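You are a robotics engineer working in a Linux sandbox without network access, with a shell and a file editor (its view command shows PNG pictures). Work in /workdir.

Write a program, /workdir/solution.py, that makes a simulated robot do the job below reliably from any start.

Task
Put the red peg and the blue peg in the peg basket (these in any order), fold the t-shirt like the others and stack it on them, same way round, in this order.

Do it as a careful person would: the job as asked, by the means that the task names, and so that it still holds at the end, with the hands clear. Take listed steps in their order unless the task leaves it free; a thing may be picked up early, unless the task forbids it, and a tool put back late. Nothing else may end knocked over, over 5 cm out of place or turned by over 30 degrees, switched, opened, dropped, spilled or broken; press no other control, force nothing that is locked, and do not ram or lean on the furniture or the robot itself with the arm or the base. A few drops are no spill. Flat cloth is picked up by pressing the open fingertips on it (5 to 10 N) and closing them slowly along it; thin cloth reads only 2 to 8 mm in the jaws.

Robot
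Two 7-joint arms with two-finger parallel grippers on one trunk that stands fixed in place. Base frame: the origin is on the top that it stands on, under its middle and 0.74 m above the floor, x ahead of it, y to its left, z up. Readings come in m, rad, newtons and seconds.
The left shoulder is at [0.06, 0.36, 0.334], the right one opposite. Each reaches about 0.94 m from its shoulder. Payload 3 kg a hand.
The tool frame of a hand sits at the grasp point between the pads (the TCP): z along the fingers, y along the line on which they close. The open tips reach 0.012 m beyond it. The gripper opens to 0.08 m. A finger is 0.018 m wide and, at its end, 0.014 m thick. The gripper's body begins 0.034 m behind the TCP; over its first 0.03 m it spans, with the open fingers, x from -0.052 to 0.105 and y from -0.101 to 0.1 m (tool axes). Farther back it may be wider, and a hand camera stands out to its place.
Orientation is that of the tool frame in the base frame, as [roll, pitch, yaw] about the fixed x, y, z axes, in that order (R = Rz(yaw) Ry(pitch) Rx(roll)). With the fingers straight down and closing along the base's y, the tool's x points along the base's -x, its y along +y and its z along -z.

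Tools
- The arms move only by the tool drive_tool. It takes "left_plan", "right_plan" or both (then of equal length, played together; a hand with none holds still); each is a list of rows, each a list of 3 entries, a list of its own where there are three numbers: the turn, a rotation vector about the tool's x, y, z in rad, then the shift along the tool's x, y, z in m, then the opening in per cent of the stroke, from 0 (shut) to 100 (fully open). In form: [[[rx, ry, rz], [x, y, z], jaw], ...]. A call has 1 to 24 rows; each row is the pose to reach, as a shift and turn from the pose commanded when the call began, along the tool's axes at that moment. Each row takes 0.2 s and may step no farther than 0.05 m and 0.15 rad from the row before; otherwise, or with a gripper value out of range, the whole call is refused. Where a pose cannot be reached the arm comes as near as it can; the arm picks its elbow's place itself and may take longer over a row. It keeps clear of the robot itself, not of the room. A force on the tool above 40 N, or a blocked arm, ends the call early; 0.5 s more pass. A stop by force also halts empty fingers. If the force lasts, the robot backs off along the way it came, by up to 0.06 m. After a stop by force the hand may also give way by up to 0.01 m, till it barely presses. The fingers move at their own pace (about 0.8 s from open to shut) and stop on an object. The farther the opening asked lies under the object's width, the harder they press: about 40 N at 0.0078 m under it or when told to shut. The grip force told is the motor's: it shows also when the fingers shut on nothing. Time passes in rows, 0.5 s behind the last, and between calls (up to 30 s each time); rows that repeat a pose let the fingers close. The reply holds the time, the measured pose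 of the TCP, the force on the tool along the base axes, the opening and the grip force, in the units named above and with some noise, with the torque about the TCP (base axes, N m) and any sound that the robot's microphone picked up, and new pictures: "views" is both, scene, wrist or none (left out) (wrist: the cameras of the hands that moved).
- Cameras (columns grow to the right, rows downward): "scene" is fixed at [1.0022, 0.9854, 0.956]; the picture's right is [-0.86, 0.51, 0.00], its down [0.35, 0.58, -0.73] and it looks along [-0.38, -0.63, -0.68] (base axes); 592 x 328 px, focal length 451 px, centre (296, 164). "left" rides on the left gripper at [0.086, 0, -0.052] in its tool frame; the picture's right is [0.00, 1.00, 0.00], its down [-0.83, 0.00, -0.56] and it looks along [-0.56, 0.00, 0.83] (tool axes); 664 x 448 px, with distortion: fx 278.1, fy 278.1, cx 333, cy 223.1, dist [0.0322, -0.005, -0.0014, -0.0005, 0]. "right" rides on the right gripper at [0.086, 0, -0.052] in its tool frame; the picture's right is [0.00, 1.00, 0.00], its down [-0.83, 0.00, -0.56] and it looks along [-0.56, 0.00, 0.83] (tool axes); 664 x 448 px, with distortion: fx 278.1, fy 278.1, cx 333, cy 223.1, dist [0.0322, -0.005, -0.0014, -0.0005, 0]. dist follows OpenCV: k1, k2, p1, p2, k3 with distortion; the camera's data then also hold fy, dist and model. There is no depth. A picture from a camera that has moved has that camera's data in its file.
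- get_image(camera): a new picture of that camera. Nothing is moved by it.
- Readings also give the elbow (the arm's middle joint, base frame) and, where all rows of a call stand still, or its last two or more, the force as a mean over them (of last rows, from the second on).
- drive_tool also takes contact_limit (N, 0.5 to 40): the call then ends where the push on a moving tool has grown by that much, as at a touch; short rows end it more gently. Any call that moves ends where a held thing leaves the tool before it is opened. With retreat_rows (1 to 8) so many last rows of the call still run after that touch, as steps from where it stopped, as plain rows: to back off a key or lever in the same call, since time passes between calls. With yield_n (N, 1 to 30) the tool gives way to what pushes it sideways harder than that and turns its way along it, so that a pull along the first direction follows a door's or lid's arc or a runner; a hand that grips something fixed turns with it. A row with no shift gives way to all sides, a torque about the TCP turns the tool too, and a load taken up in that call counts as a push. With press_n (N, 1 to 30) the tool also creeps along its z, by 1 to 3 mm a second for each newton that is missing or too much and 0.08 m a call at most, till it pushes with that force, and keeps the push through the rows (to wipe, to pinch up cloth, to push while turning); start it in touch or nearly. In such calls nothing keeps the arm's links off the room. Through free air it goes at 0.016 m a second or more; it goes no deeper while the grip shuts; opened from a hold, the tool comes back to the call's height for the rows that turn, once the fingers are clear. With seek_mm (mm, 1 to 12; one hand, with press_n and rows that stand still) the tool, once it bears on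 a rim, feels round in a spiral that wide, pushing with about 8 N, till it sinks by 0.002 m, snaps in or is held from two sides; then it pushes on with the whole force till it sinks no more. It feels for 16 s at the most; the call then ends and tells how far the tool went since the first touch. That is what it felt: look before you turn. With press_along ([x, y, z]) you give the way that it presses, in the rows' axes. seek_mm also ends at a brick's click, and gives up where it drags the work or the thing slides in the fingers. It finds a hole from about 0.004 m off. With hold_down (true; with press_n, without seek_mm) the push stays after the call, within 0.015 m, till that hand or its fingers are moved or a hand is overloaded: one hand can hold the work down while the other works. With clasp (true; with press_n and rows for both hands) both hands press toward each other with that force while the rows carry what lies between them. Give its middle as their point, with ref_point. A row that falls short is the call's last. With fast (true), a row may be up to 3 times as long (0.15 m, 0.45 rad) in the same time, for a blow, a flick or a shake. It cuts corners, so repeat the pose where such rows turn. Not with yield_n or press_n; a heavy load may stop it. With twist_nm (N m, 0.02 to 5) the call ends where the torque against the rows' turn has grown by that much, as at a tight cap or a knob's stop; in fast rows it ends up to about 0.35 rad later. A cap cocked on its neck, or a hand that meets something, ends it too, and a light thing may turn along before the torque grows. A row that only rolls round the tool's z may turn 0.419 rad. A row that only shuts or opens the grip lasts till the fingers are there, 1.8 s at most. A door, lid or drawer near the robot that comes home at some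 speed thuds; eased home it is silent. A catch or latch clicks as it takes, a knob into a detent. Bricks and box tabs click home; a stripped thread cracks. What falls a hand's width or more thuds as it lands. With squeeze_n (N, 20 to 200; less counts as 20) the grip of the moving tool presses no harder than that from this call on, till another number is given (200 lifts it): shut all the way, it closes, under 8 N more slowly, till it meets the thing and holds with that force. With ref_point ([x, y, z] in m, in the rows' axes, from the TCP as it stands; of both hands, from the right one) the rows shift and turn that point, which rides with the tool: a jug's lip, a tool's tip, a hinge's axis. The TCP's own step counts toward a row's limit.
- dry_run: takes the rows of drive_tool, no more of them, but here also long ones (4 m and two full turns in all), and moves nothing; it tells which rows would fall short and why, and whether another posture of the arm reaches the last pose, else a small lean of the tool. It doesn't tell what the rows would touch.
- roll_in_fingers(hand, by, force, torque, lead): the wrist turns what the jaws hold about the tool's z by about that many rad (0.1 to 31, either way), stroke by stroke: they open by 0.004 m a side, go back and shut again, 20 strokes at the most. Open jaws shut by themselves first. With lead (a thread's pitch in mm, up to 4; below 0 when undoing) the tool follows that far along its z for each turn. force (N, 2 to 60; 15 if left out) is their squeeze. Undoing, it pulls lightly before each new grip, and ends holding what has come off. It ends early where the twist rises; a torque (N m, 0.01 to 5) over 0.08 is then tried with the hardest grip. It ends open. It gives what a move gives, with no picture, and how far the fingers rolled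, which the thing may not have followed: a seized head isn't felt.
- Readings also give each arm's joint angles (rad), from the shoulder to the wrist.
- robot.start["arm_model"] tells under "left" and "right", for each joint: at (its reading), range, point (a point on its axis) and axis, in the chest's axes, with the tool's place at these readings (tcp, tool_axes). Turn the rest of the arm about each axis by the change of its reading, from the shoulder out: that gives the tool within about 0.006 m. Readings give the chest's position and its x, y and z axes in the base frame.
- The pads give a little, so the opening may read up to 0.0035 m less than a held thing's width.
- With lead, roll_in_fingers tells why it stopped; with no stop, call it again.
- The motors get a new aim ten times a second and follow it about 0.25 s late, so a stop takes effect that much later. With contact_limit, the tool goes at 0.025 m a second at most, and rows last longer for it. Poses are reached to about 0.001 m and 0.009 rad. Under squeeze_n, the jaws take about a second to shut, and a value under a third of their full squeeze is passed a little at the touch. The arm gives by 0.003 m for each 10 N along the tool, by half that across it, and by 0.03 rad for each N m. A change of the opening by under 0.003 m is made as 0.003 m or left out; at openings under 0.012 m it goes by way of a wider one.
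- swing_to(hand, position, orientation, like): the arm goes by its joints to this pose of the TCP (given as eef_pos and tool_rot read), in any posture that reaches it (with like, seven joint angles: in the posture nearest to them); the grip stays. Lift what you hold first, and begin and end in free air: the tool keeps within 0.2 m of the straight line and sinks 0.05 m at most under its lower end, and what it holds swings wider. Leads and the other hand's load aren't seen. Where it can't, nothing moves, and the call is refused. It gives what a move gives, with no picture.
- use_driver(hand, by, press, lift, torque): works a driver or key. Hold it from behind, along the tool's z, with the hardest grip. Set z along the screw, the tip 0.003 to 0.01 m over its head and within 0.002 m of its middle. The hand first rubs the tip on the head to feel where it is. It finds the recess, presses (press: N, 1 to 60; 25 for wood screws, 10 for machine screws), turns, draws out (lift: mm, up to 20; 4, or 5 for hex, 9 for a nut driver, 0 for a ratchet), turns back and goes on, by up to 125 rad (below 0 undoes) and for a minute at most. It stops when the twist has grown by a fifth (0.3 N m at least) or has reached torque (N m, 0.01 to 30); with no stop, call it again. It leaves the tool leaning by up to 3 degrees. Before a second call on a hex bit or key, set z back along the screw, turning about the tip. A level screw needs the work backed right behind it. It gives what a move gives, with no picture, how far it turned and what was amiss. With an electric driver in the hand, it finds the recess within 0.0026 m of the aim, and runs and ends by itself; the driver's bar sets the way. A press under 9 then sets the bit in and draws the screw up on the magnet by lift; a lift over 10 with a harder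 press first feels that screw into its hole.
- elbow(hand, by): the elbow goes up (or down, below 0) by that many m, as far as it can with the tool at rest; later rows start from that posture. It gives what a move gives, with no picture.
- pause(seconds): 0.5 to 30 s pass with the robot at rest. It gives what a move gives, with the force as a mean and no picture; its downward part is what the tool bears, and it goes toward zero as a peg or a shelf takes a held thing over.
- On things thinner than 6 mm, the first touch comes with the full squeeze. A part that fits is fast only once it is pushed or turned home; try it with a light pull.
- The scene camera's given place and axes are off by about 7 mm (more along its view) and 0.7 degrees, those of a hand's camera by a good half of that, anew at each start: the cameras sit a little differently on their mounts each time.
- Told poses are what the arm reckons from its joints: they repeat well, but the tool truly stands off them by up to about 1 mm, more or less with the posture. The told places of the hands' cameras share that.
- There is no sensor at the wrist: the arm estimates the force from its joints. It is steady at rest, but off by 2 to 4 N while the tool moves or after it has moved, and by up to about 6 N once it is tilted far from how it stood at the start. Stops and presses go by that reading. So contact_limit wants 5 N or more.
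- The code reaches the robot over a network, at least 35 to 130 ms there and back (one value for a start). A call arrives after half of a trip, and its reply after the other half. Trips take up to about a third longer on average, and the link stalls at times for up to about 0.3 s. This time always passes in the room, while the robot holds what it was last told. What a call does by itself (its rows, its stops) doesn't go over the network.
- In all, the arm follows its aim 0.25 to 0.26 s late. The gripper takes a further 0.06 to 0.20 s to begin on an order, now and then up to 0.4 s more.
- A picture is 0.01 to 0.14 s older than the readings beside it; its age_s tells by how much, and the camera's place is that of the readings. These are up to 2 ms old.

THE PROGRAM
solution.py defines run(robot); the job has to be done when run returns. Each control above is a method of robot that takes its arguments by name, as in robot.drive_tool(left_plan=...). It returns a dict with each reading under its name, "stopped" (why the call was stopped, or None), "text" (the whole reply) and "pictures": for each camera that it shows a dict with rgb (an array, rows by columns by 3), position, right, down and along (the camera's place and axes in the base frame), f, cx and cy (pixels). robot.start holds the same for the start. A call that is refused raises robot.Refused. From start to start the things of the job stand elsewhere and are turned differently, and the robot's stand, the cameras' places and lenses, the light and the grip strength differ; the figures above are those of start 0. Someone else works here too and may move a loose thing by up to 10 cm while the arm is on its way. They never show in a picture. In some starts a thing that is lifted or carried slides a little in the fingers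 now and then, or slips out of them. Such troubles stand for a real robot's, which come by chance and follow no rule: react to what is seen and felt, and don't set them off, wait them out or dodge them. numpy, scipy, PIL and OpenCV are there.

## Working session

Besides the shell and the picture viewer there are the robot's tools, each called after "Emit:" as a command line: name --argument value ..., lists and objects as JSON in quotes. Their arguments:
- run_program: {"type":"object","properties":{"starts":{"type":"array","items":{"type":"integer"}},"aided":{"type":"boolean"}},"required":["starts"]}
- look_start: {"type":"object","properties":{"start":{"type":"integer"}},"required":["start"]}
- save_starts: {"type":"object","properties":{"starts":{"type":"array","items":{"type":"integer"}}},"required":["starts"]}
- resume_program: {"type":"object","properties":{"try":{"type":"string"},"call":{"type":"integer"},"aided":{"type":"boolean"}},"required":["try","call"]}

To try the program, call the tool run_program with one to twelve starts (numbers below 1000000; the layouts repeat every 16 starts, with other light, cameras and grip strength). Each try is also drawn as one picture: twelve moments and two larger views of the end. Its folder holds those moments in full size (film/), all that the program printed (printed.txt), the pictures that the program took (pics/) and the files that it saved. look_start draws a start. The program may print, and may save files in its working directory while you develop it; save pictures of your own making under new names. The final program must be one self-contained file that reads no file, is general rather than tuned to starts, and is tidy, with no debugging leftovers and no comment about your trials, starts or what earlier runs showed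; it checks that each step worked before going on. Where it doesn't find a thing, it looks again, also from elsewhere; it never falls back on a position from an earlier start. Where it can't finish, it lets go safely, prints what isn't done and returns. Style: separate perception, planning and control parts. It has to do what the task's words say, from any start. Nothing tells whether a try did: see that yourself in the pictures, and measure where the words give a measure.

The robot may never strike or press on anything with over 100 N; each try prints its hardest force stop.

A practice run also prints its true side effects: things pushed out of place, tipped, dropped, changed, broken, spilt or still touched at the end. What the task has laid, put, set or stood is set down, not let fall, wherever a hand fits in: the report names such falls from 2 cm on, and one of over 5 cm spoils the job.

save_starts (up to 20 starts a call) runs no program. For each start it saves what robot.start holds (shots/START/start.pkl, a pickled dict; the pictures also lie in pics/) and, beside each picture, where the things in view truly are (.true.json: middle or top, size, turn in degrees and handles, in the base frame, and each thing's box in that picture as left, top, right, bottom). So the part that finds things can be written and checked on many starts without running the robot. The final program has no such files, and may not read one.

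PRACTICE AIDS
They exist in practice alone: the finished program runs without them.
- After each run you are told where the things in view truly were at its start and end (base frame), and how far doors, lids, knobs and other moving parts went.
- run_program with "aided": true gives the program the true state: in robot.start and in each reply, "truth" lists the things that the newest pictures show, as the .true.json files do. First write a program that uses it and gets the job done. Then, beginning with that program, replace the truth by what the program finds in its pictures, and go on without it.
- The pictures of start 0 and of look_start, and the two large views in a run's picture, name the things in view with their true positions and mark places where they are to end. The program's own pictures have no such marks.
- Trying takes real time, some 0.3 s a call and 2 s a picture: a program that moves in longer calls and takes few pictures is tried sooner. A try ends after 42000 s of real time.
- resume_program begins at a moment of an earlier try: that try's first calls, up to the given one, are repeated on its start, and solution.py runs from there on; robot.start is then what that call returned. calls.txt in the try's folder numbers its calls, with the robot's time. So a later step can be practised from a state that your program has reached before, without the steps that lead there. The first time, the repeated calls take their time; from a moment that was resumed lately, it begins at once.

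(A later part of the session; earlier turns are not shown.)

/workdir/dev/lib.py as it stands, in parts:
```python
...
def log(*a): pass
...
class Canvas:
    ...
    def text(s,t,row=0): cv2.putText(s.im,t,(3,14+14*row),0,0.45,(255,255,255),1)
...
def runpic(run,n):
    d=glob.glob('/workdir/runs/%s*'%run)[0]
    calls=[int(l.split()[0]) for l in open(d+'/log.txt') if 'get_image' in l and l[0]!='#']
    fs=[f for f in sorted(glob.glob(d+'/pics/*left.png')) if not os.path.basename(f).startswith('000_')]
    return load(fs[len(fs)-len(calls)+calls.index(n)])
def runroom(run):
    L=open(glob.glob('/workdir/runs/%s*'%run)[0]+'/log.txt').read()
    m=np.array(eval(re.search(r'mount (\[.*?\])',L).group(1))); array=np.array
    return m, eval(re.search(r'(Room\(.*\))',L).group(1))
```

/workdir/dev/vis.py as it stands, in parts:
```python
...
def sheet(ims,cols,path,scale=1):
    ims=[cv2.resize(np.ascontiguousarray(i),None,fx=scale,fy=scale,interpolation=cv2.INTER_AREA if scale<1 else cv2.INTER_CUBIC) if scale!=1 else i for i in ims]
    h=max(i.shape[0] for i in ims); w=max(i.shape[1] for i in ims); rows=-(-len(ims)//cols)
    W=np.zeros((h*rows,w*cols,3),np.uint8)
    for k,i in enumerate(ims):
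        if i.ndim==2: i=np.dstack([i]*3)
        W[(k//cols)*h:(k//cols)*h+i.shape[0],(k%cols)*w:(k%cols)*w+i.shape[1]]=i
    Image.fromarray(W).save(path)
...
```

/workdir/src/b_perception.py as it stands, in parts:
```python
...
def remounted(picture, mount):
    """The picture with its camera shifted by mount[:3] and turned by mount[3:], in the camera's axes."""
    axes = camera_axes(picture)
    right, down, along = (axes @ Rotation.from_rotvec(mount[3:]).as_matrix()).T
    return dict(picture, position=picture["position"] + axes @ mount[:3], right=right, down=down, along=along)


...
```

```bash
cd /workdir && cat src/e_job.py
```

```text
# ======================================================================================
# The job
# ======================================================================================

PEG_COLOURS = ("red", "blue")
SLACKS = (0.0, 0.002, 0.005, 0.03)


def survey_room(arms):
    """Find the pile and the basket, and learn from them how the camera sits on its mount."""
    arms.go_home()
    pictures = [arms.picture()]
    pile_picture = look_for_pile(arms)[0]
    pictures += [arms.look_from(view) for view in TURNED_VIEWS + TRAY_VIEWS[:1]]
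    baskets = [(picture, find_basket(picture)) for picture in pictures]
    sightings = [[(picture, at(place, BASKET_RIM)) for picture, place in baskets if place is not None]]
    for colour in PEG_COLOURS:
        pegs = [(picture, find_peg(picture, colour)) for picture in pictures]
        sightings.append([(picture, at(peg.place, PEG_MIDDLE)) for picture, peg in pegs if peg])
    arms.mount = fit_mount(sightings)
    log('mount', arms.mount.round(4).tolist(), [len(s) for s in sightings])  #DEV
    return Room(find_pile(remounted(pile_picture, arms.mount)) or look_for_pile(arms)[1], look_for_basket(arms)[1])


def look_for(arms, name, find, views):
    """The first picture from these views that shows a thing, and what was found in it."""
    for view in views:
        picture = arms.look_from(view.but(jaw=0.0) if arms.holds("left") else view)
        found = find(picture)
        if found is not None:
            return picture, found
    raise Setback(f"the {name} is nowhere to be seen")


def look_for_pile(arms):
    return look_for(arms, "pile", find_pile, PILE_VIEWS)


def look_for_basket(arms):
    return look_for(arms, "basket", find_basket, TRAY_VIEWS)


def let_go(arms, room):
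    """Lower whatever the hands hold onto the free part of the table, and open them."""
    holding = [hand for hand in HANDS if arms.holds(hand)]
    for hand in reversed(HANDS):
        with contextlib.suppress(Setback):
            pose = arms.pose(hand)
            if holding[:1] == [hand] and pose.point[2] > 0.06:
                place = np.clip(pose.place, vec(room.middle - 0.04, -0.3), vec(room.middle + 0.08, -0.18))
                yaw = easy_yaw(hand, place)
                arms.move({hand: [pose.above(0.14), reaching(hand, at(place, max(pose.point[2], 0.14)), yaw),
                                  reaching(hand, at(place, 0.09), yaw)]})
                arms.touch_down(hand, reaching(hand, at(place, 0.025), yaw))
        with contextlib.suppress(Setback):
            if arms.jaw[hand] < 0.03:
                arms.grip([hand], 0.04)
            if hand == "right" and "left" in holding:
                arms.move({hand: [arms.pose(hand).above(0.2), RIGHT_REST]})


def recover(arms, room, setback):
    print("setback:", str(setback)[:120])
    log('setback', setback)  #DEV
    let_go(arms, room)


def look_at_shirt(arms, room):
    """The shirt's outline, seen with the hands out of the way; notes on the way what has been moved."""
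    arms.go_home()
    picture = arms.picture()
    basket, pile = find_basket(picture), find_pile(picture)
    if basket is not None:
        room.basket = basket
    if pile is not None and norm(pile.origin - room.pile.origin) > 0.03:
        room.pile = pile
    shirt = find_shirt(picture, room.pile, room.basket)
    return shirt or look_for(arms, "shirt", lambda seen: find_shirt(seen, room.pile, room.basket), SHIRT_VIEWS)[1]


class PegWork:
    """Puts the pegs in the basket with the left hand."""

    GRIP_HEIGHT, CARRY_HEIGHT = 0.027, 0.083

    def __init__(self, arms, room):
        self.arms, self.room = arms, room

    def do(self):
        """Returns the colours of the pegs that are not in the basket in the end."""
        missing, misses = list(PEG_COLOURS), 0
        for _ in range(9):
            try:
                picture, self.room.basket = look_for_basket(self.arms)
                missing = [colour for colour in PEG_COLOURS if not peg_lies_in(picture, colour, self.room.basket)]
                if not missing:
                    break
                others = [find_peg(picture, colour) for colour in PEG_COLOURS if colour not in missing]
                self.pick(missing[misses // 2 % len(missing)], picture)
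                self.set_in_basket([peg for peg in others if peg])
            except Setback as setback:
                misses += 1
                recover(self.arms, self.room, setback)
        return missing

    def pose_at(self, peg, z, jaw):
        return self.room.peg_grip(peg).at_height(z).but(jaw=jaw)

    def pick(self, colour, picture):
        arms = self.arms
        peg = find_peg(picture, colour)
        for _ in range(3):
            peg = peg or look_for(arms, colour + " peg", lambda seen: find_peg(seen, colour), TRAY_VIEWS)[1]
            hover = self.pose_at(peg, 0.1, 0.045)
            arms.move({"left": [hover]})
            peg = find_peg(arms.picture(), colour)
            if peg and norm(peg.place - hover.place) < 0.012:
                break
        else:
            raise Setback(f"the {colour} peg does not lie still")
        arms.move({"left": [self.pose_at(peg, 0.045, 0.04)]}, step=0.025)
        arms.touch_down("left", self.pose_at(peg, 0.012, 0.04))
        grip = self.pose_at(peg, min(arms.pose("left").point[2] + 0.005, self.GRIP_HEIGHT), 0.04)
        arms.play({"left": [grip, grip, grip.but(jaw=0.0)]})
        if not 0.006 < arms.opening("left") < 0.028:
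            raise Setback(f"the {colour} peg is not in the jaws")
        arms.carry({"left": [arms.pose("left").at_height(self.CARRY_HEIGHT)]}, step=0.025)

    def set_in_basket(self, others):
        arms, room = self.arms, self.room
        axis = others[0].axis if others else arms.pose("left").yaw
        side = perp(direction(axis))
        if others and (others[0].place - room.basket) @ side > 0:
            side = -side
        for _ in range(3):
            above = self.pose_at(Peg(room.basket + 0.012 * side, axis), self.CARRY_HEIGHT, 0.0)
            arms.carry({"left": [above]}, step=0.035)
            seen = find_basket(arms.picture(), least_score=0.25)
            if seen is not None and norm(seen - room.basket) < 0.007:
                break
            aim, room.basket = room.basket, look_for_basket(arms)[1]
            if norm(room.basket - aim) < 0.005:
                arms.carry({"left": [above]})
                break
        else:
            raise Setback("the basket does not stand still")
        low = above.at_height(0.044 if others else 0.037)
        if not arms.touch_down("left", low) and arms.pose("left").point[2] > 0.056:
            arms.move({"left": [above]})
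            raise Setback("the peg met something on its way into the basket")
        arms.grip(["left"], arms.opening("left") + 0.01)
        arms.move({"left": [arms.pose("left").at_height(0.12)]}, step=0.025)


class Spreading:
    """Gets the shirt to lie flat on its face, with the hem along the table's front edge.

    Hung from any point and drawn out, a shirt ends in a hem corner or a sleeve. Hung from that, it
    ends in the corner diagonally opposite. Held by this diagonal its lowest flap is the other
    sleeve, held by both sleeves it shows a clean hem, and held by the hem it falls open.
    """

    def __init__(self, arms, room):
        self.arms, self.room = arms, room
        self.last_lay, self.held = None, None
        self.lines = self.hem_lays = self.misses = 0

    def do(self):
        """Returns the flat shirt's outline and the frame of its hem."""
        for _ in range(24):
            try:
                shirt = look_at_shirt(self.arms, self.room)
                log('look', self.last_lay, self.lines, self.hem_lays, self.misses)  #DEV
                hem = find_hem(shirt)
                if hem and self.lies_ready(shirt, hem):
                    return shirt, hem
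                self.lay_anew(shirt, hem)
                self.misses = 0
            except Setback as setback:
                self.misses += 1
                recover(self.arms, self.room, setback)
        raise Setback("the shirt could not be spread out")

    def in_place(self, hem):
        return norm(hem.origin - vec(self.room.middle, HEM_LINE)) < 0.035 and abs(hem.angle - np.pi / 2) < 0.12

    def lies_ready(self, shirt, hem):
        log('placed', self.in_place(hem), hem, 'uneven', round(unevenness(shirt, hem), 3), 'up', faces_up(shirt, hem))  #DEV
        return self.in_place(hem) and not faces_up(shirt, hem) and unevenness(shirt, hem) < 0.009 + 0.003 * self.hem_lays

    def lay_anew(self, shirt, hem):
        """Make the most advanced of the lays that the shirt's state and the arms' reach allow."""
        room, bite = self.room, 0.018 + 0.008 * min(self.misses, 2)
        if self.misses < 2:
            if hem and self.last_lay == "hem" and self.in_place(hem):
                if faces_up(shirt, hem):
                    return self.turn_over(shirt, hem)
                cuffs = [side_point(shirt, hem, side, "cuff") for side in (1, -1)]
                grips = self.hem_lays in (2, 4) and room.tip_grips(shirt, cuffs, bite)
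                if grips:
                    return self.lay_by_tips(grips, "sleeves")
            grips = hem and self.hem_lays < 5 and room.hem_grips(shirt, hem)
            if grips:
                return self.lay_by_hem(grips)
            grips = self.last_lay == "diagonal" and room.tip_grips(shirt, flap_corners(shirt, self.held), bite)
            if grips:
                return self.lay_by_tips(grips, "sleeves")
            if self.last_lay not in (None, "heap") and self.hem_lays < 5:
                for tips in shirt.tip_pairs():
                    grips = norm(np.subtract(*tips)) > 0.48 - 0.012 * self.lines and room.tip_grips(shirt, tips, bite)
                    if grips:
                        return self.lay_by_tips(grips, "diagonal")
        ends = [tip for pair in shirt.tip_pairs() for tip in sorted(pair, key=sum, reverse=self.misses % 4 > 1)]
        grip = next(filter(None, (room.tip_grip("left", shirt, tip, bite) for tip in ends)), None)
        if grip is None or self.misses % 5 == 4 or (self.last_lay is None and shirt.length() < 0.32):
            return self.lay_heap(shirt)
        self.take({"left": grip})
        self.draw_out(LONG_LAY, "line")
        self.lines, self.hem_lays = self.lines + 1, 0

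    def take(self, grips):
        self.arms.pinch(grips)
        self.last_lay = None

    def lay_heap(self, shirt):
        arms = self.arms
        grip = self.room.pinch_pose("left", shirt.thickest_place(), vec(1, 0), 0.06)
        if grip is None:
            raise Setback("the shirt is out of reach")
        arms.move({"left": [grip.at_height(0.2), grip.at_height(0.075)]})
        arms.grip(["left"], 0.0)
        if arms.opening("left") < 0.002:
            arms.grip(["left"], grip.jaw)
            arms.touch_down("left", grip)
            arms.grip(["left"], 0.0)
        arms.check_hold(["left"])
        self.draw_out(SHORT_LAY, "heap")

    def take_off_pile(self):
        """Draw a badly laid shirt off the pile, unless it lies on the table for the most part."""
        arms, room = self.arms, self.room
        arms.go_home()
        loose = find_shirt(arms.picture(), room.pile, room.basket)
        if loose and loose.area > 0.03:
            return
        for place in room.pile.place(vec(-0.06, 0.02, -0.09), vec(0.05, 0.06, 0.02)):
            grip = Pose(at(place, PILE_TOP + 0.013), -np.pi / 2, jaw=0.05)
            arms.move({"left": [grip.at_height(0.16), grip.at_height(0.1)]})
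            arms.touch_down("left", grip)
            arms.grip(["left"], 0.0)
            if arms.holds("left"):
                arms.carry({"left": [grip.but(jaw=0.0).shifted((0.05, 0), 0.15)]})
                return self.draw_out(SHORT_LAY, "heap")

    def draw_out(self, points, name):
        """Let the shirt hang from the left hand and lay it in a line, its lowest corner at the end."""
        arms = self.arms
        arms.carry({"left": [arms.pose("left").at_height(0.25)] + [reaching("left", point, -1.2) for point in points]})
        arms.grip(["left"], 0.06)
        self.last_lay = name

    def lay_by_tips(self, grips, name):
        """Hang the shirt between both hands and lay it down toward the robot."""
        self.take(grips)
        (u0, v0), angle, span = line_of(grips)
        u = max(self.room.middle, 0.23 + span / 2)
        paths = carry_line(grips, [(u0, v0, 0.25, angle), (u, -0.3, 0.44, 0), (u, -0.37, 0.42, 0), (u, -0.37, 0.35, 0),
                                   (u, -0.06, 0.07, 0), (u, -0.03, 0.03, 0)])
        self.arms.carry(paths)
        self.arms.grip(HANDS, 0.05)
        self.last_lay, self.held = name, [path[-1].place for path in paths.values()]

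    def lay_by_hem(self, grips):
        """Hang the shirt by its hem and lay it down toward the front edge."""
        self.take(grips)
        self.hem_lays += 1
        for paths in hem_lay(self.room, grips):
            self.arms.carry(paths)
        self.arms.sweep_off(dict.fromkeys(HANDS, vec(0, -0.03)))
        self.last_lay = "hem"

    def turn_over(self, shirt, hem):
        grips = seam_grips(self.room, shirt, hem)
        self.take(grips)
        self.arms.carry(page_turn(self.room, grips))
        self.arms.grip(HANDS, 0.03)
        self.last_lay, self.hem_lays = "page", 0


class Folding:
    """Folds the flat shirt: both sides in, then the hem up to the collar."""

    def __init__(self, arms, room):
        self.arms, self.room = arms, room

    def do(self, shirt, hem):
        for side in (1, -1):
            shirt = self.fold_side(shirt, hem, side)
        self.fold_in_half(shirt, hem)

    def lay_over(self, grips, travels, rise, height):
        count = int(max(map(norm, travels.values())) / 0.035) + 3
        self.arms.carry({hand: [within_reach(hand, pose) for pose in fold_arc(grip, travels[hand], rise, height, count)]
                         for hand, grip in grips.items()})
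        self.arms.grip(grips, 0.016)

    def fold_side(self, shirt, hem, side):
        """Fold in the far (+1) or the near (-1) side; what springs back or slips is folded again."""
        for _ in range(5):
            edges = side_edges(shirt, hem, side)
            log('edges', edges.round(3).tolist())  #DEV
            loose = [part for part, edge in (("cuff", edges[2]), ("corner", edges[0])) if edge > 0.118]
            if not loose:
                break
            parts = {"left" if side > 0 else "right": loose[0]}
            if side < 0 and len(loose) == 2 and side_grip(self.room, shirt, hem, side, "left", "cuff"):
                parts = {"left": "cuff", "right": "corner"}
            try:
                grips = {hand: side_grip(self.room, shirt, hem, side, hand, part) for hand, part in parts.items()}
                self.arms.pinch(grips)
                self.lay_over(grips, {hand: side_travel(grips[hand], hem, side, part) for hand, part in parts.items()}, RISE, 0.026)
            except Setback as setback:
                recover(self.arms, self.room, setback)
            shirt = look_at_shirt(self.arms, self.room)
        if np.abs(side_edges(shirt, hem, side) - FOLDED_WIDTH / 2).max() > 0.03:
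            raise Setback("a side is not folded where it should be")
        return shirt

    def fold_in_half(self, strip, hem):
        """Draw the strip a little toward the front edge and lay its hem over toward the collar."""
        arms = self.arms
        grips, travels = half_fold(strip, hem)
        arms.pinch(grips)
        drawn = {hand: Pose(at(grip.place - 0.12 * hem.along, 0.024), grip.yaw, grip.lean - 0.08 * hem.along, 0.0) for hand, grip in grips.items()}
        arms.carry({hand: [within_reach(hand, pose)] for hand, pose in drawn.items()}, step=0.025)
        tee(arms, 'drawn')  #DEV
        self.lay_over(drawn, travels, 0.72, 0.036)
        tee(arms, 'halved')  #DEV


class Stacking:
    """Turns the folded shirt round, lifts it by its open end and lays it face up on the pile."""

    def __init__(self, arms, room):
        self.arms, self.room = arms, room
        self.reached_pile = False

    def do(self, slack):
        """Returns by how much the shirt is out of place on the pile."""
        arms, room = self.arms, self.room
        self.turn_round(*self.look_at_bundle(np.pi / 2, slack))
        arms.go_home()
        room.pile = look_for_pile(arms)[1]
        self.lay_on_pile(*self.look_at_bundle(PICKUP.angle, slack))
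        above = viewpoint(np.maximum(room.pile.origin, vec(0.09, -1)), 0.44)
        stack = look_for(arms, "pile", find_stack, [above] + PILE_VIEWS)[1]
        misplacement(stack, room.pile)  #DEV
        offset = stack.print_place - room.pile.place(FOLDED_LENGTH / 2 - PRINT_FROM_COLLAR, 0.003)
        goal = Pose(at(room.pile.place(-0.01, 0.0), PILE_TOP + 0.014), room.pile.angle - 1.5 * np.pi, jaw=0.06)
        arms.slide(goal.shifted(offset), goal, 5)
        tee(arms, 'slid')  #DEV
        error = misplacement(look_for(arms, "pile", find_stack, [above] + PILE_VIEWS)[1], room.pile)  #DEV
        arms.look_from(Pose(at(room.pile.origin + vec(0.2, -0.03), 0.16), -np.pi, 0.2 * direction(np.pi)))  #DEV
        return error  #DEV
        return misplacement(look_for(arms, "pile", find_stack, [above] + PILE_VIEWS)[1], room.pile)

    def look_at_bundle(self, collar_heading, slack):
        bundle = look_at_shirt(self.arms, self.room)
        log('bundle' if collar_heading > 0 else 'askew')  #DEV
        if misfolding(bundle, direction(collar_heading)) > 0.025 + slack:
            raise Setback("the bundle is not of the others' size")
        return bundle, end_of(bundle, direction(collar_heading))[0]

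    def turn_round(self, bundle, frame):
        self.arms.slide(*spin(frame, bundle.extent(frame, -0.05, 0.05)[1]), 8)
        tee(self.arms, 'turned')  #DEV

    def lay_on_pile(self, bundle, frame):
        arms, pile = self.arms, self.room.pile
        grips = fold_grips(frame, np.ptp(bundle.sides(frame, 0.03, 0.07)))
        lift, *legs = way_to_pile(pile, grips, frame.along)
        arms.move({"left": [grips["left"].at_height(0.14)]})
        arms.pinch(grips)
        arms.carry(paths_through(lift), step=0.027)
        arms.raise_elbow("left")
        self.reached_pile = True
        for leg in legs:
            arms.carry(paths_through(leg + leg[-1:]), step=0.027)
            tee(self.arms)  #DEV
        arms.grip(HANDS, 0.022)
        arms.move({hand: [arms.pose(hand).shifted(-0.015 * pile.along, 0.05)] for hand in HANDS}, step=0.02)
        arms.go_home()


def fold_and_stack(arms, room):
    """Tells whether the shirt lies neatly on the pile; one that does not is shaken out and folded anew."""
    stacking = Stacking(arms, room)
    for slack in SLACKS:
        try:
            spreading = Spreading(arms, room)
            if stacking.reached_pile:
                spreading.take_off_pile()
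            shirt, hem = spreading.do()
            log('flat')  #DEV
            stacking = Stacking(arms, room)
            Folding(arms, room).do(shirt, hem)
            if stacking.do(slack) < min(0.02 + slack, 0.025):
                return True
            print("setback: the shirt does not lie square on the pile")
        except Setback as setback:
            recover(arms, room, setback)
    return False


def run(robot):
    arms = Arms(robot)
    try:
        room = survey_room(arms)
    except Setback as setback:
        print("Nothing is done:", setback)
        return
    log(room)  #DEV
    pegs = PegWork(arms, room)
    pegs.do()
    stacked = fold_and_stack(arms, room)
    with contextlib.suppress(Setback):
        arms.go_home()
    missing = pegs.do()
    with contextlib.suppress(Setback):
        arms.go_home()
    for colour in missing:
        print(f"Not done: the {colour} peg is not in the basket.")
    if not stacked:
        print("Not done: the t-shirt does not lie neatly folded on the pile.")
```

```bash
cd /workdir && cat src/b_perception.py
```

```text
# ======================================================================================
# Perception
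# ======================================================================================

class TopView:
    """A camera picture resampled onto a level plane at a given height."""

    def __init__(self, picture, height, box=(-0.2, 1.06, -0.56, 0.22), cell=0.002):
        self.picture, self.height, self.cell = picture, height, cell
        self.corner = vec(box[0], box[2])
        self.places = np.dstack(np.meshgrid(np.arange(box[0], box[1], cell), np.arange(box[2], box[3], cell)))
        self.eye = BASE_TO_TABLE @ picture["position"]
        rgb, self.seen = self._resample(self.places)
        self.red, self.green, self.blue = np.log(cv2.GaussianBlur(rgb, (0, 0), 0.8) + 4).transpose(2, 0, 1)
        wood_yellow, wood_red = self._wood_colour()
        self.yellowness = self.green - self.blue - wood_yellow
        self.redness = self.red - self.green - wood_red

    def _resample(self, places):
        pic = self.picture
        rays = np.dstack([places, np.full(places.shape[:2], self.height)]) - self.eye
        x, y, z = (rays @ (BASE_TO_TABLE @ pic[axis]) for axis in ("right", "down", "along"))
        x, y = x / np.maximum(z, 1e-3), y / np.maximum(z, 1e-3)
        k1, k2, p1, p2, k3 = pic["dist"] if pic.get("dist") is not None else np.zeros(5)
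        r2 = np.minimum(x * x + y * y, 4.0)
        gain = 1 + r2 * (k1 + r2 * (k2 + r2 * k3))
        col = pic["cx"] + pic["f"] * (x * gain + 2 * p1 * x * y + p2 * (r2 + 2 * x * x))
        row = pic["cy"] + pic.get("fy", pic["f"]) * (y * gain + p1 * (r2 + 2 * y * y) + 2 * p2 * x * y)
        rows, cols = pic["rgb"].shape[:2]
        seen = (z > 0.01) & (col > 1) & (col < cols - 2) & (row > 1) & (row < rows - 2)
        col, row = (np.where(seen, c, -9).astype(np.float32) for c in (col, row))
        return cv2.remap(pic["rgb"].astype(np.float32), col, row, cv2.INTER_LINEAR), seen

    def _wood_colour(self):
        """Colour ratios of the bare table in this picture, which carry the camera's colour cast."""
        table = np.dstack(np.meshgrid(np.arange(0.05, 1.0, 0.01), np.arange(FRONT_EDGE + 0.02, 0.12, 0.01)))
        rgb, seen = self._resample(table)
        red, green, blue = np.log(rgb[seen] + 4).T
        warm = (green - blue > 0.15) & (red - green > 0.08)
        if warm.sum() < 20:
            return 0.4, 0.25
        wood = warm & (green - blue < np.percentile((green - blue)[warm], 15) + 0.2)
        return np.median((green - blue)[wood]), np.median((red - green)[wood])

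    def cells(self, places):
        return np.round((np.asarray(places) - self.corner) / self.cell).astype(np.int32)

    def sample(self, mask, places):
        col, row = np.moveaxis(self.cells(places), -1, 0)
        inside = (col >= 0) & (col < mask.shape[1]) & (row >= 0) & (row < mask.shape[0])
        return mask[np.where(inside, row, 0), np.where(inside, col, 0)] & inside

    def silhouette(self, footprint, top):
        """The cells that an upright body with this footprint covers in the picture."""
        layers = [self.eye[:2] + (footprint - self.eye[:2]) * (self.eye[2] - self.height) / (self.eye[2] - z)
                  for z in (0.0, top)]
        mask = np.zeros(self.seen.shape, np.uint8)
        return cv2.fillConvexPoly(mask, cv2.convexHull(self.cells(np.vstack(layers))), 1) > 0

    def blobs(self, mask, least_area):
        labels, count = ndimage.label(mask)
        areas = np.bincount(labels.ravel(), minlength=count + 1)[1:] * self.cell ** 2
        return [labels == i + 1 for i in np.argsort(-areas) if areas[i] >= least_area]

    def disc(self, radius):
        return cv2.getStructuringElement(cv2.MORPH_ELLIPSE, (2 * int(round(radius / self.cell)) + 1,) * 2)

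    def opened(self, mask, radius):
        return cv2.morphologyEx(mask.astype(np.uint8), cv2.MORPH_OPEN, self.disc(radius)) > 0

    def closed(self, mask, radius):
        return cv2.morphologyEx(mask.astype(np.uint8), cv2.MORPH_CLOSE, self.disc(radius)) > 0

    def cloth(self):
        return self.opened(self.seen & (self.yellowness > 0.46) & (self.redness < 0.3), 0.004)


@dataclass
class Peg:
    place: np.ndarray
    axis: float


def peg_patches(picture, colour, least_area):
    view = TopView(picture, PEG_MIDDLE, box=(0.3, 1.06, -0.52, 0.2), cell=0.0012)
    if colour == "red":
        mask = (view.redness > 0.42) & (view.yellowness < 0.25)
    else:
        mask = (view.redness < -0.4) & (view.yellowness < -0.55)
    return [view.places[blob] for blob in view.blobs(view.closed(mask & view.seen, 0.005), least_area)]


def peg_lies_in(picture, colour, basket):
    patches = peg_patches(picture, colour, 1e-4)
    return bool(patches) and norm(patches[0].mean(0) - basket) < BASKET_RADIUS - 0.015


def find_peg(picture, colour):
    for places in peg_patches(picture, colour, 2.5e-4):
        axis = np.linalg.eigh(np.cov(places.T))[1][:, 1]
        frame = Frame(places.mean(0), heading(axis))
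        a, b = frame.local(places)
        if 0.045 < np.ptp(a) < 0.1 and np.ptp(b) < 0.045:
            return Peg(frame.place((a.min() + a.max()) / 2, 0.0), frame.angle)
    return None


def find_basket(picture, least_score=0.5):
    """The centre of the basket's rim: the place round which edges form a circle of its size."""
    view = TopView(picture, BASKET_RIM, box=(0.5, 1.06, -0.5, 0.14), cell=0.0015)
    edges = 0
    for channel in (view.green, view.yellowness):
        smooth = cv2.GaussianBlur(channel.astype(np.float32), (0, 0), 1.0)
        slope = np.gradient(smooth, axis=1) + 1j * np.gradient(smooth, axis=0)
        edges = edges + slope ** 2
    edges = edges / (np.abs(edges) + 0.012 ** 2) * ndimage.binary_erosion(view.seen, iterations=5)
    steps = np.arange(-45, 46) * view.cell
    offsets = steps[None, :] + 1j * steps[:, None]
    ring = np.exp(-0.5 * ((np.abs(offsets) - (BASKET_RADIUS - 0.004)) / 0.003) ** 2)
    score = signal.fftconvolve(edges, ring * np.exp(-2j * np.angle(offsets)) / ring.sum(), mode="same").real
    best = np.unravel_index(np.argmax(score), score.shape)
    if score[best] < least_score:
        return None
    weights = np.maximum(score - 0.8 * score[best], 0) * (np.linalg.norm(view.places - view.places[best], axis=2) < 0.01)
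    return np.tensordot(weights, view.places, 2) / weights.sum()


def camera_axes(picture):
    return np.column_stack([picture[axis] for axis in ("right", "down", "along")])


def remounted(picture, mount):
    """The picture with its camera shifted by mount[:3] and turned by mount[3:], in the camera's axes."""
    axes = camera_axes(picture)
    right, down, along = (axes @ Rotation.from_rotvec(mount[3:]).as_matrix()).T
    return dict(picture, position=picture["position"] + axes @ mount[:3], right=right, down=down, along=along)


def fit_mount(sightings):
    """How a camera sits on its mount, from lists of (picture, point seen), one list for each landmark."""
    def moved(picture, point, mount):
        true = remounted(picture, mount)
        ray = camera_axes(true) @ camera_axes(picture).T @ (BASE_TO_TABLE.T @ point - picture["position"])
        return (true["position"] + ray * (point[2] - true["position"][2]) / ray[2])[:2]

    def errors(scaled):
        mount = scaled * spread
        places = [np.array([moved(*sighting, mount) for sighting in landmark]) for landmark in sightings if landmark]
        scatter = np.concatenate([(group - np.median(group, axis=0)).ravel() for group in places] + [[]]) / 0.001
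        return np.concatenate([scaled, np.sign(scatter) * np.sqrt(9 * np.log1p(scatter ** 2 / 9))])

    spread = np.repeat([0.003, 0.006], 3)
    return optimize.least_squares(errors, np.zeros(6)).x * spread


class Outline:
    """A piece of cloth as it lies, seen from above."""

    def __init__(self, view, piece):
        self.view = view
        self.mask = ndimage.binary_fill_holes(piece)
        cloth = piece & view.cloth()
        self.places = view.places[self.mask]
        self.area = len(self.places) * view.cell ** 2
        self.centre = self.places.mean(0)
        contour = max(cv2.findContours(self.mask.astype(np.uint8), cv2.RETR_EXTERNAL, cv2.CHAIN_APPROX_NONE)[0], key=len)
        self.border = ndimage.gaussian_filter1d(view.corner + contour[:, 0] * view.cell, 1.5, axis=0, mode="wrap")
        dark = self.mask & (view.yellowness < 0.25) & (view.green < np.median(view.green[cloth]) - 0.45)
        prints = view.blobs(view.opened(dark, 0.006), 0.0012)
        self.print_place = view.places[prints[0]].mean(0) if prints else None

    def covers(self, places):
        return self.view.sample(self.mask, places)

    def near(self, place, radius):
        return self.places[np.linalg.norm(self.places - place, axis=1) < radius]

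    def thickest_place(self):
        depth = ndimage.distance_transform_edt(self.mask)
        return self.view.places[np.unravel_index(np.argmax(depth), depth.shape)]

    def farthest(self, way):
        return self.border[np.argmax(self.border @ way)]

    def tip_pairs(self):
        """Pairs of the outline's outermost corners, those that lie farthest apart first."""
        hull = cv2.convexHull(self.border.astype(np.float32))
        tips = cv2.approxPolyDP(hull, 0.008, True)[:, 0].astype(float)
        return sorted(itertools.combinations(tips, 2), key=lambda pair: -norm(pair[0] - pair[1]))

    def length(self):
        return norm(np.subtract(*self.tip_pairs()[0]))

    def inward(self, place, radius=0.035):
        """The way into the cloth from a point on its border."""
        return unit(self.near(place, radius).mean(0) - place)

    def sides(self, frame, a_from, a_to):
        """Where the cloth ends on the left and on the right (b), typically, within a band of a."""
        a, b = frame.local(self.places)
        rows = [b[np.abs(a - level) < 0.002] for level in np.arange(a_from, a_to, 0.005)]
        rows = [(row.min(), row.max()) for row in rows if len(row)]
        return np.median(rows, axis=0) if rows else np.zeros(2)

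    def extent(self, frame, b_from, b_to):
        """Where the cloth begins and ends (a), typically, within a band of b."""
        return self.sides(Frame(frame.origin, frame.angle + np.pi / 2), -b_to, -b_from)

    def box(self, collar_way):
        """The smallest rectangle round the cloth, its a axis toward collar_way: frame, length, width."""
        centre, _, degrees = cv2.minAreaRect(self.border.astype(np.float32))
        angle = max(np.radians(degrees + 90 * np.arange(4)), key=lambda x: direction(x) @ collar_way)
        frame = Frame(vec(*centre), wrap(angle))
        a, b = frame.local(self.border)
        return frame, np.ptp(a), np.ptp(b)


def end_of(cloth, collar_way):
    """The frame in the middle of a folded shirt's edge that is farthest from the collar, and that edge's width."""
    frame = cloth.box(collar_way)[0]
    levels, bands = np.arange(0.03, 0.19, 0.01), np.arange(-0.05, 0.051, 0.01)
    for _ in range(3):
        edge = cloth.extent(frame, -0.05, 0.05)[0]
        sides = np.array([cloth.sides(frame, edge + a - 0.004, edge + a + 0.004) for a in levels])
        ends = [cloth.extent(frame, b - 0.004, b + 0.004)[0] for b in bands]
        veer = stats.theilslopes(sides.mean(1), levels).slope - stats.theilslopes(ends, bands).slope
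        frame = Frame(frame.place(edge, np.median(sides[:5].mean(1))), frame.angle - veer / 2)
    return frame, float(np.median(np.ptp(sides[:5], axis=1)))


def find_pile(picture):
    """The frame of the folded shirts: their middle, with a toward the collars."""
    view = TopView(picture, PILE_TOP - 0.004, box=(-0.25, 0.45, -0.54, 0.04))
    for blob in view.blobs(view.closed(view.cloth(), 0.014), 0.025):
        pile = Outline(view, blob)
        if pile.print_place is not None:
            frame, length, width = pile.box(pile.centre - pile.print_place)
            if abs(length - FOLDED_LENGTH) < 0.035 and abs(width - FOLDED_WIDTH - 0.015) < 0.035:
                return Frame(frame.place(0.0, frame.local(pile.print_place)[1]), frame.angle)
    return None


def find_shirt(picture, pile, basket, height=0.004):
    """The loose shirt: the yellow cloth that is neither the pile nor the basket."""
    view = TopView(picture, height)
    rim = basket + (BASKET_RADIUS + 0.01) * direction(np.linspace(0, 2 * np.pi, 24)).T
    others = view.silhouette(rim, BASKET_RIM)
    others |= view.silhouette(pile.corners(FOLDED_LENGTH + 0.04, FOLDED_WIDTH + 0.045), PILE_TOP)
    cloth = view.opened(view.cloth() & ~others, 0.004)
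    pieces = view.blobs(view.closed(cloth, 0.012), 0.008)
    return Outline(view, pieces[0]) if pieces else None


def find_hem(shirt):
    """The frame of the hem, if the outline has a straight edge of its length with square corners."""
    a, b = np.meshgrid(np.arange(-0.042, 0.15, 0.006), np.arange(-0.219, 0.22, 0.006))
    model = (a > 0) & (np.abs(b) < HEM_WIDTH / 2)
    soft = cv2.GaussianBlur(shirt.mask.astype(np.float32), (0, 0), 2)

    def misfit(guess):
        col, row = np.moveaxis((Frame(guess[:2], guess[2]).place(a, b) - shirt.view.corner) / shirt.view.cell, -1, 0)
        seen = cv2.remap(soft, col.astype(np.float32), row.astype(np.float32), cv2.INTER_LINEAR)
        return np.abs(seen - model).sum() / model.sum()

    corners = cv2.approxPolyDP(shirt.border.astype(np.float32), 0.012, True)[:, 0].astype(float)
    guesses = [vec(*(p + q) / 2, heading(perp(q - p))) for p in corners for q in corners if 0.25 < norm(q - p) < 0.4]
    fits = [optimize.minimize(misfit, guess, method="Nelder-Mead",
                              options=dict(initial_simplex=guess + np.vstack([np.zeros(3), np.diag([0.01, 0.01, 0.06])]),
                                           xatol=5e-4, fatol=1e-3))
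            for guess in sorted(guesses, key=misfit)[:3]]
    best = min(fits, key=lambda fit: fit.fun, default=None)
    log('misfit', best and round(best.fun, 3), 'area', round(shirt.area, 3), 'length', round(shirt.length(), 3), shirt.print_place)  #DEV
    if best is None or shirt.area < 0.085 or best.fun > 0.125:
        return None
    return Frame(best.x[:2], wrap(best.x[2]))


def faces_up(shirt, hem):
    """Whether the chest print shows where the hem says it would."""
    if shirt.print_place is None:
        return False
    a, b = hem.local(shirt.print_place)
    return 0.2 < a < 0.35 and abs(b) < 0.06


def unevenness(shirt, hem):
    """By how much the body of the shirt falls short, at worst, of lying fully open."""
    widths = [np.ptp(shirt.sides(hem, a, a + 0.05)) for a in (0.02, 0.1, 0.18)]
    bands = ((-0.13, -0.09, 0.432), (-0.07, -0.04, 0.455), (0.04, 0.07, 0.455), (0.09, 0.13, 0.432))
    sleeves = np.abs(shirt.sides(hem, 0.31, 0.36))
    return max(HEM_WIDTH - 0.005 - min(widths), (0.205 - sleeves.min()) / 2,
               *(top - shirt.extent(hem, b0, b1)[1] for b0, b1, top in bands))


def flap_corners(shirt, held):
    """The corner that hung lowest between two held points, and the held end that is farther from it."""
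    ends = [shirt.farthest(way) for way in (unit(held[0] - held[1]), unit(held[1] - held[0]))]
    tip = shirt.farthest(vec(0, -1))
    return tip, max(ends, key=lambda end: norm(end - tip))


def side_edges(shirt, hem, side):
    """How far the far (+1) or near (-1) edge is from the middle at the hem, at the waist and at the sleeves."""
    return np.array([side * shirt.sides(hem, *band)[(side + 1) // 2] for band in ((0.02, 0.07), (0.17, 0.25), (0.31, 0.38))])


def side_point(shirt, hem, side, part):
    """The point of the far (+1) or near (-1) edge at the cuff, or just above the hem's corner."""
    a, b = hem.local(shirt.border)
    if part == "cuff":
        return shirt.border[np.argmax(np.where((a > 0.26) & (a < 0.4), side * b - 0.7 * np.abs(a - 0.322), -1))]
    corner = a[np.argmax(side * b - 1.5 * a)]
    return hem.place(corner + 0.022, shirt.sides(hem, corner + 0.01, corner + 0.033)[(side + 1) // 2])


def misfolding(bundle, collar_way):
    """By how much a folded shirt's outline differs from the size of the others."""
    frame, width = end_of(bundle, collar_way)
    a, b = frame.local(bundle.border)
    log('size', round(np.ptp(a), 3), round(np.ptp(b), 3), round(width, 3), round(frame.angle - heading(collar_way), 2))  #DEV
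    return max(abs(np.ptp(a) - FOLDED_LENGTH), np.ptp(b) - FOLDED_WIDTH, FOLDED_WIDTH - width)


def find_stack(picture):
    """The outline of the pile with the new shirt on it."""
    view = TopView(picture, PILE_TOP + 0.012, box=(-0.25, 0.45, -0.54, 0.04))
    blobs = view.blobs(view.closed(view.cloth(), 0.014), 0.025)
    return Outline(view, blobs[0]) if blobs else None


def misplacement(stack, pile):
    """By how much the top shirt is off the pile's middle or reaches over its edges."""
    if stack.print_place is None:
        return np.inf
    a, b = pile.local(stack.border)
    offset = vec(*pile.local(stack.print_place)) - vec(FOLDED_LENGTH / 2 - PRINT_FROM_COLLAR, 0)
    log('stacked', offset.round(3), np.round([-a.min() - FOLDED_LENGTH / 2, a.max() - FOLDED_LENGTH / 2, -b.min() - FOLDED_WIDTH / 2, b.max() - FOLDED_WIDTH / 2], 3))  #DEV
    return max(np.abs(a).max() - FOLDED_LENGTH / 2, np.abs(b).max() - FOLDED_WIDTH / 2, *np.abs(offset))
```

```bash
cd /workdir && cat src/d_control.py; cat dev/log.py; cat dev/r5.py; cat dev/sf.py; cat dev/lib.py; cat dev/w2.py; cat dev/rooms.py
```

```text
# ======================================================================================
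# Control
# ======================================================================================

class Setback(Exception):
    """A step did not work out; the things have to be looked at anew."""


class Crowded(Setback):
    """A move ended early because one arm had to make way for the other."""


class Arms:
    """The robot's two hands, driven in the table frame."""

    def __init__(self, robot):
        self.robot = robot
        self.readings = dict(robot.start)
        self.jaw = {hand: 0.0 if self.readings[hand + "_finger_force"] > 5 else min(OPEN, self.opening(hand))
                    for hand in HANDS}
        self.mount = np.zeros(6)

    def call(self, control, **arguments):
        try:
            reply = getattr(self.robot, control)(**arguments)
        except self.robot.Refused as refusal:
            raise Setback(f"{control} was refused: {refusal}")
        self.readings.update(reply)
        return reply

    def opening(self, hand):
        return self.readings[hand + "_opening"]

    def push(self, hand):
        """The upward force on the hand."""
        return self.readings[hand + "_ft_force"][2]

    def holds(self, hand):
        return self.jaw[hand] == 0 and 0.0006 < self.opening(hand) < 0.035

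    def pose(self, hand):
        point = BASE_TO_TABLE @ self.readings[hand + "_eef_pos"]
        axes = BASE_TO_TABLE @ Rotation.from_euler("xyz", self.readings[hand + "_tool_rot"]).as_matrix()
        lean = unit(axes[:2, 2]) * np.arccos(np.clip(-axes[2, 2], -1, 1))
        upright_x = Rotation.from_rotvec([-lean[1], lean[0], 0]).apply(axes[:, 0])
        return Pose(point, unwrapped(hand, point, heading(-upright_x)), lean, self.jaw[hand])

    def play(self, rows, **options):
        """Drive the hands through equally long lists of poses, one pose a row."""
        total = len(next(iter(rows.values())))
        size = int(np.ceil(total / np.ceil(total / 24)))
        for first in range(0, total, size):
            plans = {}
            for hand, poses in rows.items():
                origin = poses[first - 1] if first else self.pose(hand)
                back = origin.axes().T
                plans[hand + "_plan"] = [[Rotation.from_matrix(back @ pose.axes()).as_rotvec().tolist(),
                                          (back @ (pose.point - origin.point)).tolist(),
                                          float(np.clip(100 * pose.jaw / OPEN, 0, 100))]
                                         for pose in poses[first:first + size]]
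                self.jaw[hand] = poses[first:first + size][-1].jaw
            reply = self.call("drive_tool", **plans, **options)
            short = max(norm(self.pose(hand).point - poses[first:first + size][-1].point) for hand, poses in rows.items())
            if reply["stopped"] or short > 0.025:
                crowded = "other arm" in (reply["stopped"] or reply["text"])
                raise (Crowded if crowded else Setback)(reply["stopped"] or "a hand fell short of its goal")

    def move(self, paths, step=0.046, tries=3, **options):
        """Drive the hands together in straight lines through their lists of poses."""
        here = {hand: self.pose(hand) for hand in paths}
        rows = {hand: [] for hand in paths}
        for leg in range(max(map(len, paths.values()))):
            there = {hand: path[min(leg, len(path) - 1)] for hand, path in paths.items()}
            count = int(np.ceil(max(max(norm(there[hand].point - here[hand].point) / step,
                                        np.hypot(there[hand].yaw - here[hand].yaw,
                                                 norm(there[hand].lean - here[hand].lean)) / 0.13)
                                    for hand in paths) + 1e-6))
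            for hand in paths:
                rows[hand] += [here[hand].toward(there[hand], (k + 1) / count) for k in range(count)]
            here = there
        try:
            self.play(rows, **options)
        except Crowded:
            if tries == 1:
                raise
            gaps = sum(np.array([self.pose(hand).gap_to(pose) for pose in poses]) for hand, poses in rows.items())
            self.move({hand: poses[np.argmin(gaps):] for hand, poses in rows.items()}, step, tries - 1, **options)

    def grip(self, hands, jaw, **options):
        self.play({hand: [self.pose(hand).but(jaw=jaw)] for hand in hands}, **options)

    def pinch(self, grips, hover=0.14):
        """Press the open fingertips on the cloth and close them; fails if a hand comes up empty."""
        if not grips or not all(grips.values()):
            raise Setback("the cloth is out of reach")
        self.move({hand: [self.pose(hand).above(hover), grip.at_height(hover), grip.shifted((0, 0), 0.03)]
                   for hand, grip in grips.items()})
        unloaded = {hand: self.push(hand) for hand in grips}
        for margin in (0.012, 0.007, 0.003, 0.0):
            sinking = {hand: [grip.shifted((0, 0), margin)] for hand, grip in grips.items()
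                       if self.push(hand) - unloaded[hand] < 6}
            if sinking:
                with contextlib.suppress(Setback):
                    self.move(sinking, step=0.007)
        for _ in range(2):
            try:
                self.grip(grips, 0.0)
                break
            except Setback:
                continue
        self.check_hold(grips)

    def sweep_off(self, ways):
        """Open the fingers a little and move them on, so that the edge they held falls forward."""
        self.grip(ways, 0.018)
        self.move({hand: [self.pose(hand).shifted(way, 0.002)] for hand, way in ways.items()}, step=0.015)

    def check_hold(self, hands):
        for hand in hands:
            if not self.holds(hand):
                raise Setback(f"the {hand} hand holds nothing")

    def carry(self, paths, **options):
        self.move(paths, **options)
        self.check_hold(paths)

    def twist(self, hand):
        """How far the arm has turned its elbow or its wrist out of the upright plane."""
        joints = self.readings[hand + "_joint angles"]
        return max(abs(joints[2]), abs(joints[4]))

    def raise_elbow(self, hand):
        for _ in range(3):
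            if abs(self.readings[hand + "_joint angles"][2]) > 0.3:
                with contextlib.suppress(Setback):
                    self.call("elbow", hand=hand, by=0.2)

    def go_home(self, twist=0.38):
        """Both hands rise and go to their resting poses, the right one first, and the elbows go up."""
        left, right = self.pose("left").above(0.14), self.pose("right").above(0.14)
        onward = [roomy("left", left), SURVEY] if self.twist("left") < 0.7 else [left.above(0.2)]
        try:
            self.move({"left": [left] + onward, "right": [right, RIGHT_REST]})
        except Setback:
            for hand in ("right", "left", "right"):
                with contextlib.suppress(Setback):
                    self.move({hand: [roomy(hand, self.pose(hand).above(0.2)), HOMES[hand][0]]})
        for hand in HANDS:
            if self.twist(hand) > twist or norm(self.pose(hand).point - HOMES[hand][0].point) > 0.03:
                self.swing_home(hand)

    def swing_home(self, hand):
        pose, upright = HOMES[hand]
        self.call("swing_to", hand=hand, position=(BASE_TO_TABLE.T @ pose.point).tolist(), like=upright,
                  orientation=Rotation.from_matrix(BASE_TO_TABLE.T @ pose.axes()).as_euler("xyz").tolist())
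        if self.jaw[hand] != pose.jaw:
            self.grip([hand], pose.jaw)

    def touch_down(self, hand, pose):
        """Go slowly to a pose; tells whether the hand got there without meeting anything."""
        try:
            self.move({hand: [pose]}, step=0.01, contact_limit=10)
        except Setback:
            return False
        return True

    def slide(self, start, goal, force):
        """Press the left hand's open fingertips on a bundle and move it along under them."""
        self.move({"left": [start.shifted((0, 0), 0.1), start.shifted((0, 0), 0.03)]})
        self.touch_down("left", start)
        self.move({"left": [goal.at_height(self.pose("left").point[2])]}, step=0.01, press_n=force)
        self.move({"left": [self.pose("left").shifted((0, 0), 0.06)]})

    def picture(self):
        """A new picture of the left hand's camera."""
        return remounted(self.call("get_image", camera="left")["pictures"]["left"], self.mount)

    def look_from(self, pose):
        with contextlib.suppress(Crowded):
            self.move({"left": [self.pose("left").above(0.16), pose]}, tries=1)
        return self.picture()




# ---- dev logging
_call = Arms.call
_count = [0]
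def _logged(self, control, **arguments):
    reply = _call(self, control, **arguments); _count[0] += 1
    with open('log.txt', 'a') as f:
        f.write(f"{_count[0]} {control} t={self.readings['time_s']:.1f} " + ' '.join(
            f"{h[0]}:{np.round(self.pose(h).point, 3).tolist()} y{self.pose(h).yaw:.2f} o{self.opening(h) * 1e3:.1f} F{np.round(self.readings[h + '_ft_force']).astype(int).tolist()} q{np.round(self.readings[h + '_joint angles'], 1).tolist()}" for h in HANDS).replace(', ', ',')
            + (f" STOP {reply['stopped']}" if reply.get('stopped') else '')
            + ''.join(' | ' + l[:200] for l in reply['text'].split('\n') if 'short' in l or 'sound' in l.lower() or 'heard' in l) + '\n')
    return reply
Arms.call = _logged
def log(*a):
    with open('log.txt', 'a') as f: f.write(f'# {_count[0]} ' + ' '.join(str(x) for x in a) + '\n')
def tee(arms, tag=''):
    if 'truth' not in arms.robot.start: return
    r = arms.robot.get_image(camera='scene')
    t = [t for t in r.get('truth', []) if 'shirt' in t['name'] and 'own_corners' in t]
    if not t: print(tag, 'unseen'); return
    t = t[0]
    l, rr = arms.pose('left').point, arms.pose('right').point
    mid = (l + rr) / 2; x = unit((l - rr)[:2]); y = perp(x)
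    f = lambda p: (lambda q: [round(float(v), 3) for v in (q[:2] @ x, q[:2] @ y, q[2] + mid[2])])(BASE_TO_TABLE @ p - mid)
    print(tag, 'z', round(mid[2], 3), 'hem', f(t['own_corners'][0]), f(t['own_corners'][1]), 'neck', f(t['neck']))
    return bool(t['neck'][2] > 0.6 * mid[2])
def run(robot):
    key, arms, room = resumed(robot)
    try:
        shirt = find_shirt(remounted(robot.start['pictures']['left'], arms.mount), room.pile, room.basket)
        if shirt.area > 0.12: Folding(arms, room).do(shirt, find_hem(shirt))
        print(Stacking(arms, room).do(0.02))
    except SystemError: return
    except Setback as s:
        arms.robot.get_image(camera='scene'); recover(arms, room, s); look_at_shirt(arms, room)
exec(open('/workdir/dev/lib.py').read())
out=[]
for r in sys.argv[1:]:
  m,room=runroom(r); L=open(glob.glob('/workdir/runs/%s*'%r)[0]+'/log.txt').read()
  ns=sorted({int(n) for n in re.findall(r'# (\d+) (?:edges|bundle)',L)}-{0}); flats={int(n) for n in re.findall(r'# (\d+) flat',L)}
  for n in ns:
    if n in flats and not os.environ.get('FLAT'): continue
    c=Canvas(remounted(runpic(r,n),m),box=(0.22,0.68,-0.48,0.05),res=0.0016,z=0.004)
    c.text(f'{r[:3]+r[9:]}@{n}'); out.append(c.im)
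sheet(out,5,'/workdir/view/a.png')
import sys,glob,os,time; sys.path.insert(0,'/workdir/dev')
import vis; from vis import load,sheet,topuv,json
from PIL import Image
def log(*a): pass
exec(''.join(open(f).read() for f in sorted(glob.glob('/workdir/src/[abc]_*.py'))))
def lefts(run): return [x for x in sorted(glob.glob(f'/workdir/runs/{run}/pics/*left.png')) if not os.path.basename(x).startswith('000_')]
def truth(s):
    T={}
    for f in glob.glob(f'/workdir/shots/{s%16}/pics/*.true.json'):
        for t in json.load(open(f))['things']:
            if 'centre' in t and (t['name'] not in T or t['centre'][2]>T[t['name']]['centre'][2]): T[t['name']]=dict(t,uv=(BASE_TO_TABLE@t['centre'])[:2])
    return T
class Canvas:
    def __init__(s,pic,box=(0.1,0.86,-0.52,0.18),res=0.002,z=0.004):
        s.box,s.res=box,res; s.im=topuv(pic,*box,res=res,z=z,grid=False)
    def px(s,p): p=np.asarray(p); return np.stack([(p[...,0]-s.box[0])/s.res,(s.box[3]-p[...,1])/s.res],-1).round().astype(np.int32)
    def line(s,pts,c=(0,255,255),closed=False): cv2.polylines(s.im,[s.px(np.array(pts))],closed,c,1)
    def dot(s,p,c=(255,0,0)): cv2.circle(s.im,tuple(int(x) for x in s.px(p)),3,c,-1)
    def text(s,t,row=0): cv2.putText(s.im,t,(3,14+14*row),0,0.45,(255,255,255),1)
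import re
def runpic(run,n):
    d=glob.glob('/workdir/runs/%s*'%run)[0]
    calls=[int(l.split()[0]) for l in open(d+'/log.txt') if 'get_image' in l and l[0]!='#']
    fs=[f for f in sorted(glob.glob(d+'/pics/*left.png')) if not os.path.basename(f).startswith('000_')]
    return load(fs[len(fs)-len(calls)+calls.index(n)])
def runroom(run):
    L=open(glob.glob('/workdir/runs/%s*'%run)[0]+'/log.txt').read()
    m=np.array(eval(re.search(r'mount (\[.*?\])',L).group(1))); array=np.array
    return m, eval(re.search(r'(Room\(.*\))',L).group(1))
SLACKS = (0.03,)
PegWork.do = lambda self: []
VARIANTS = [(0.12, 0.53), (0.12, 0.555), (0.0, 0.5), (0.12, 0.53)]
_lays = []
_hem_lay = hem_lay
def hem_lay(room, grips):
    global SWING_WAY, SWING_HEIGHT
    SWING_WAY, SWING_HEIGHT = VARIANTS[len(_lays) % 4]; _lays.append(1); log('variant', SWING_WAY, SWING_HEIGHT)
    return _hem_lay(room, grips)
_ready = Spreading.lies_ready
def _lies_ready(self, shirt, hem):
    if len(_lays) < 4: self.hem_lays = min(self.hem_lays, 1)
    elif self.hem_lays: self.hem_lays = max(self.hem_lays, 3)
    return _ready(self, shirt, hem) and len(_lays) >= 4
Spreading.lies_ready = _lies_ready
_la = Spreading.lay_anew
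def _lay_anew(self, shirt, hem):
    if self.arms.readings['time_s'] > 300: raise SystemError
    return _la(self, shirt, hem)
Spreading.lay_anew = _lay_anew
_run = run
def run(robot):
    with contextlib.suppress(SystemError): _run(robot)
# writes dev/rooms_.py: known rooms for resumes, keyed by the times of the pictures
import glob,re,os
out=[]
for d in sorted(glob.glob('/workdir/runs/0*')):
    if not os.path.exists(d+'/log.txt') or int(os.path.basename(d)[:3])<29: continue
    L=open(d+'/log.txt').read(); m=re.search(r'mount (\[.*?\])',L); r=re.search(r'(Room\(.*\))',L)
    if m and r: out.append((os.path.basename(d),m.group(1),r.group(1).replace('array','np.array'),[float(x) for x in re.findall(r'get_image t=([\d.]+)',L)]))
open('/workdir/dev/rooms_.py','w').write('ROOMS = [\n'+''.join(f'({n!r},{m},{r},{t}),\n' for n,m,r,t in out)+''']
def resumed(robot):
    arms = Arms(robot); pic = robot.start['pictures']['left']; pile = find_pile(pic); basket = find_basket(pic); t = robot.start['time_s']
    n, m, room, _ = min(ROOMS, key=lambda r: (norm(basket - r[2].basket) if basket is not None else 0) + (norm(pile.origin - r[2].pile.origin) if pile else 0) + 0.01 * min([1] + [abs(t - x) for x in r[3]]))
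    arms.mount = np.array(m); log('resumed', n, t); log('mount', m); log(room)
    return n, arms, room
''')
```

```bash
cd /workdir && cat > dev/sf.py <<'E'
exec(open('/workdir/dev/lib.py').read())
out=[]
for r in sys.argv[1:]:
  m,room=runroom(r); L=open(glob.glob('/workdir/runs/%s*'%r)[0]+'/log.txt').read()
  ns=sorted({int(n) for n in re.findall(r'# (\d+) (?:edges|bundle)',L)}-{0}); flats={int(n) for n in re.findall(r'# (\d+) flat',L)}
  for n in ns:
    if n in flats and not os.environ.get('FLAT'): continue
    try: p=runpic(r,n)
    except Exception as e: print(r,n,'nopic'); continue
    c=Canvas(remounted(p,m),box=(0.14,0.72,-0.50,0.06),res=float(os.environ.get('RES',0.0018)),z=0.004)
    c.text(f'{r[:3]+r[9:]}@{n}'); out.append(c.im)
print(len(out)); sheet(out,int(os.environ.get('COLS',5)),'/workdir/view/a.png')
E
ls runs | tail -22; FLAT=1 python3 dev/sf.py 047_start90 047_start87 047_start82 047_start85
```

```text
037_start58
038_start58
039_start58
040_start10
041_start10
042_start58
043_start58
044_start10
045_start77
045_start78
045_start80
045_start83
046_start10
047_start82
047_start85
047_start87
047_start90
048_start90
049_start90
050_start90
051_start90
052_start90
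5
```

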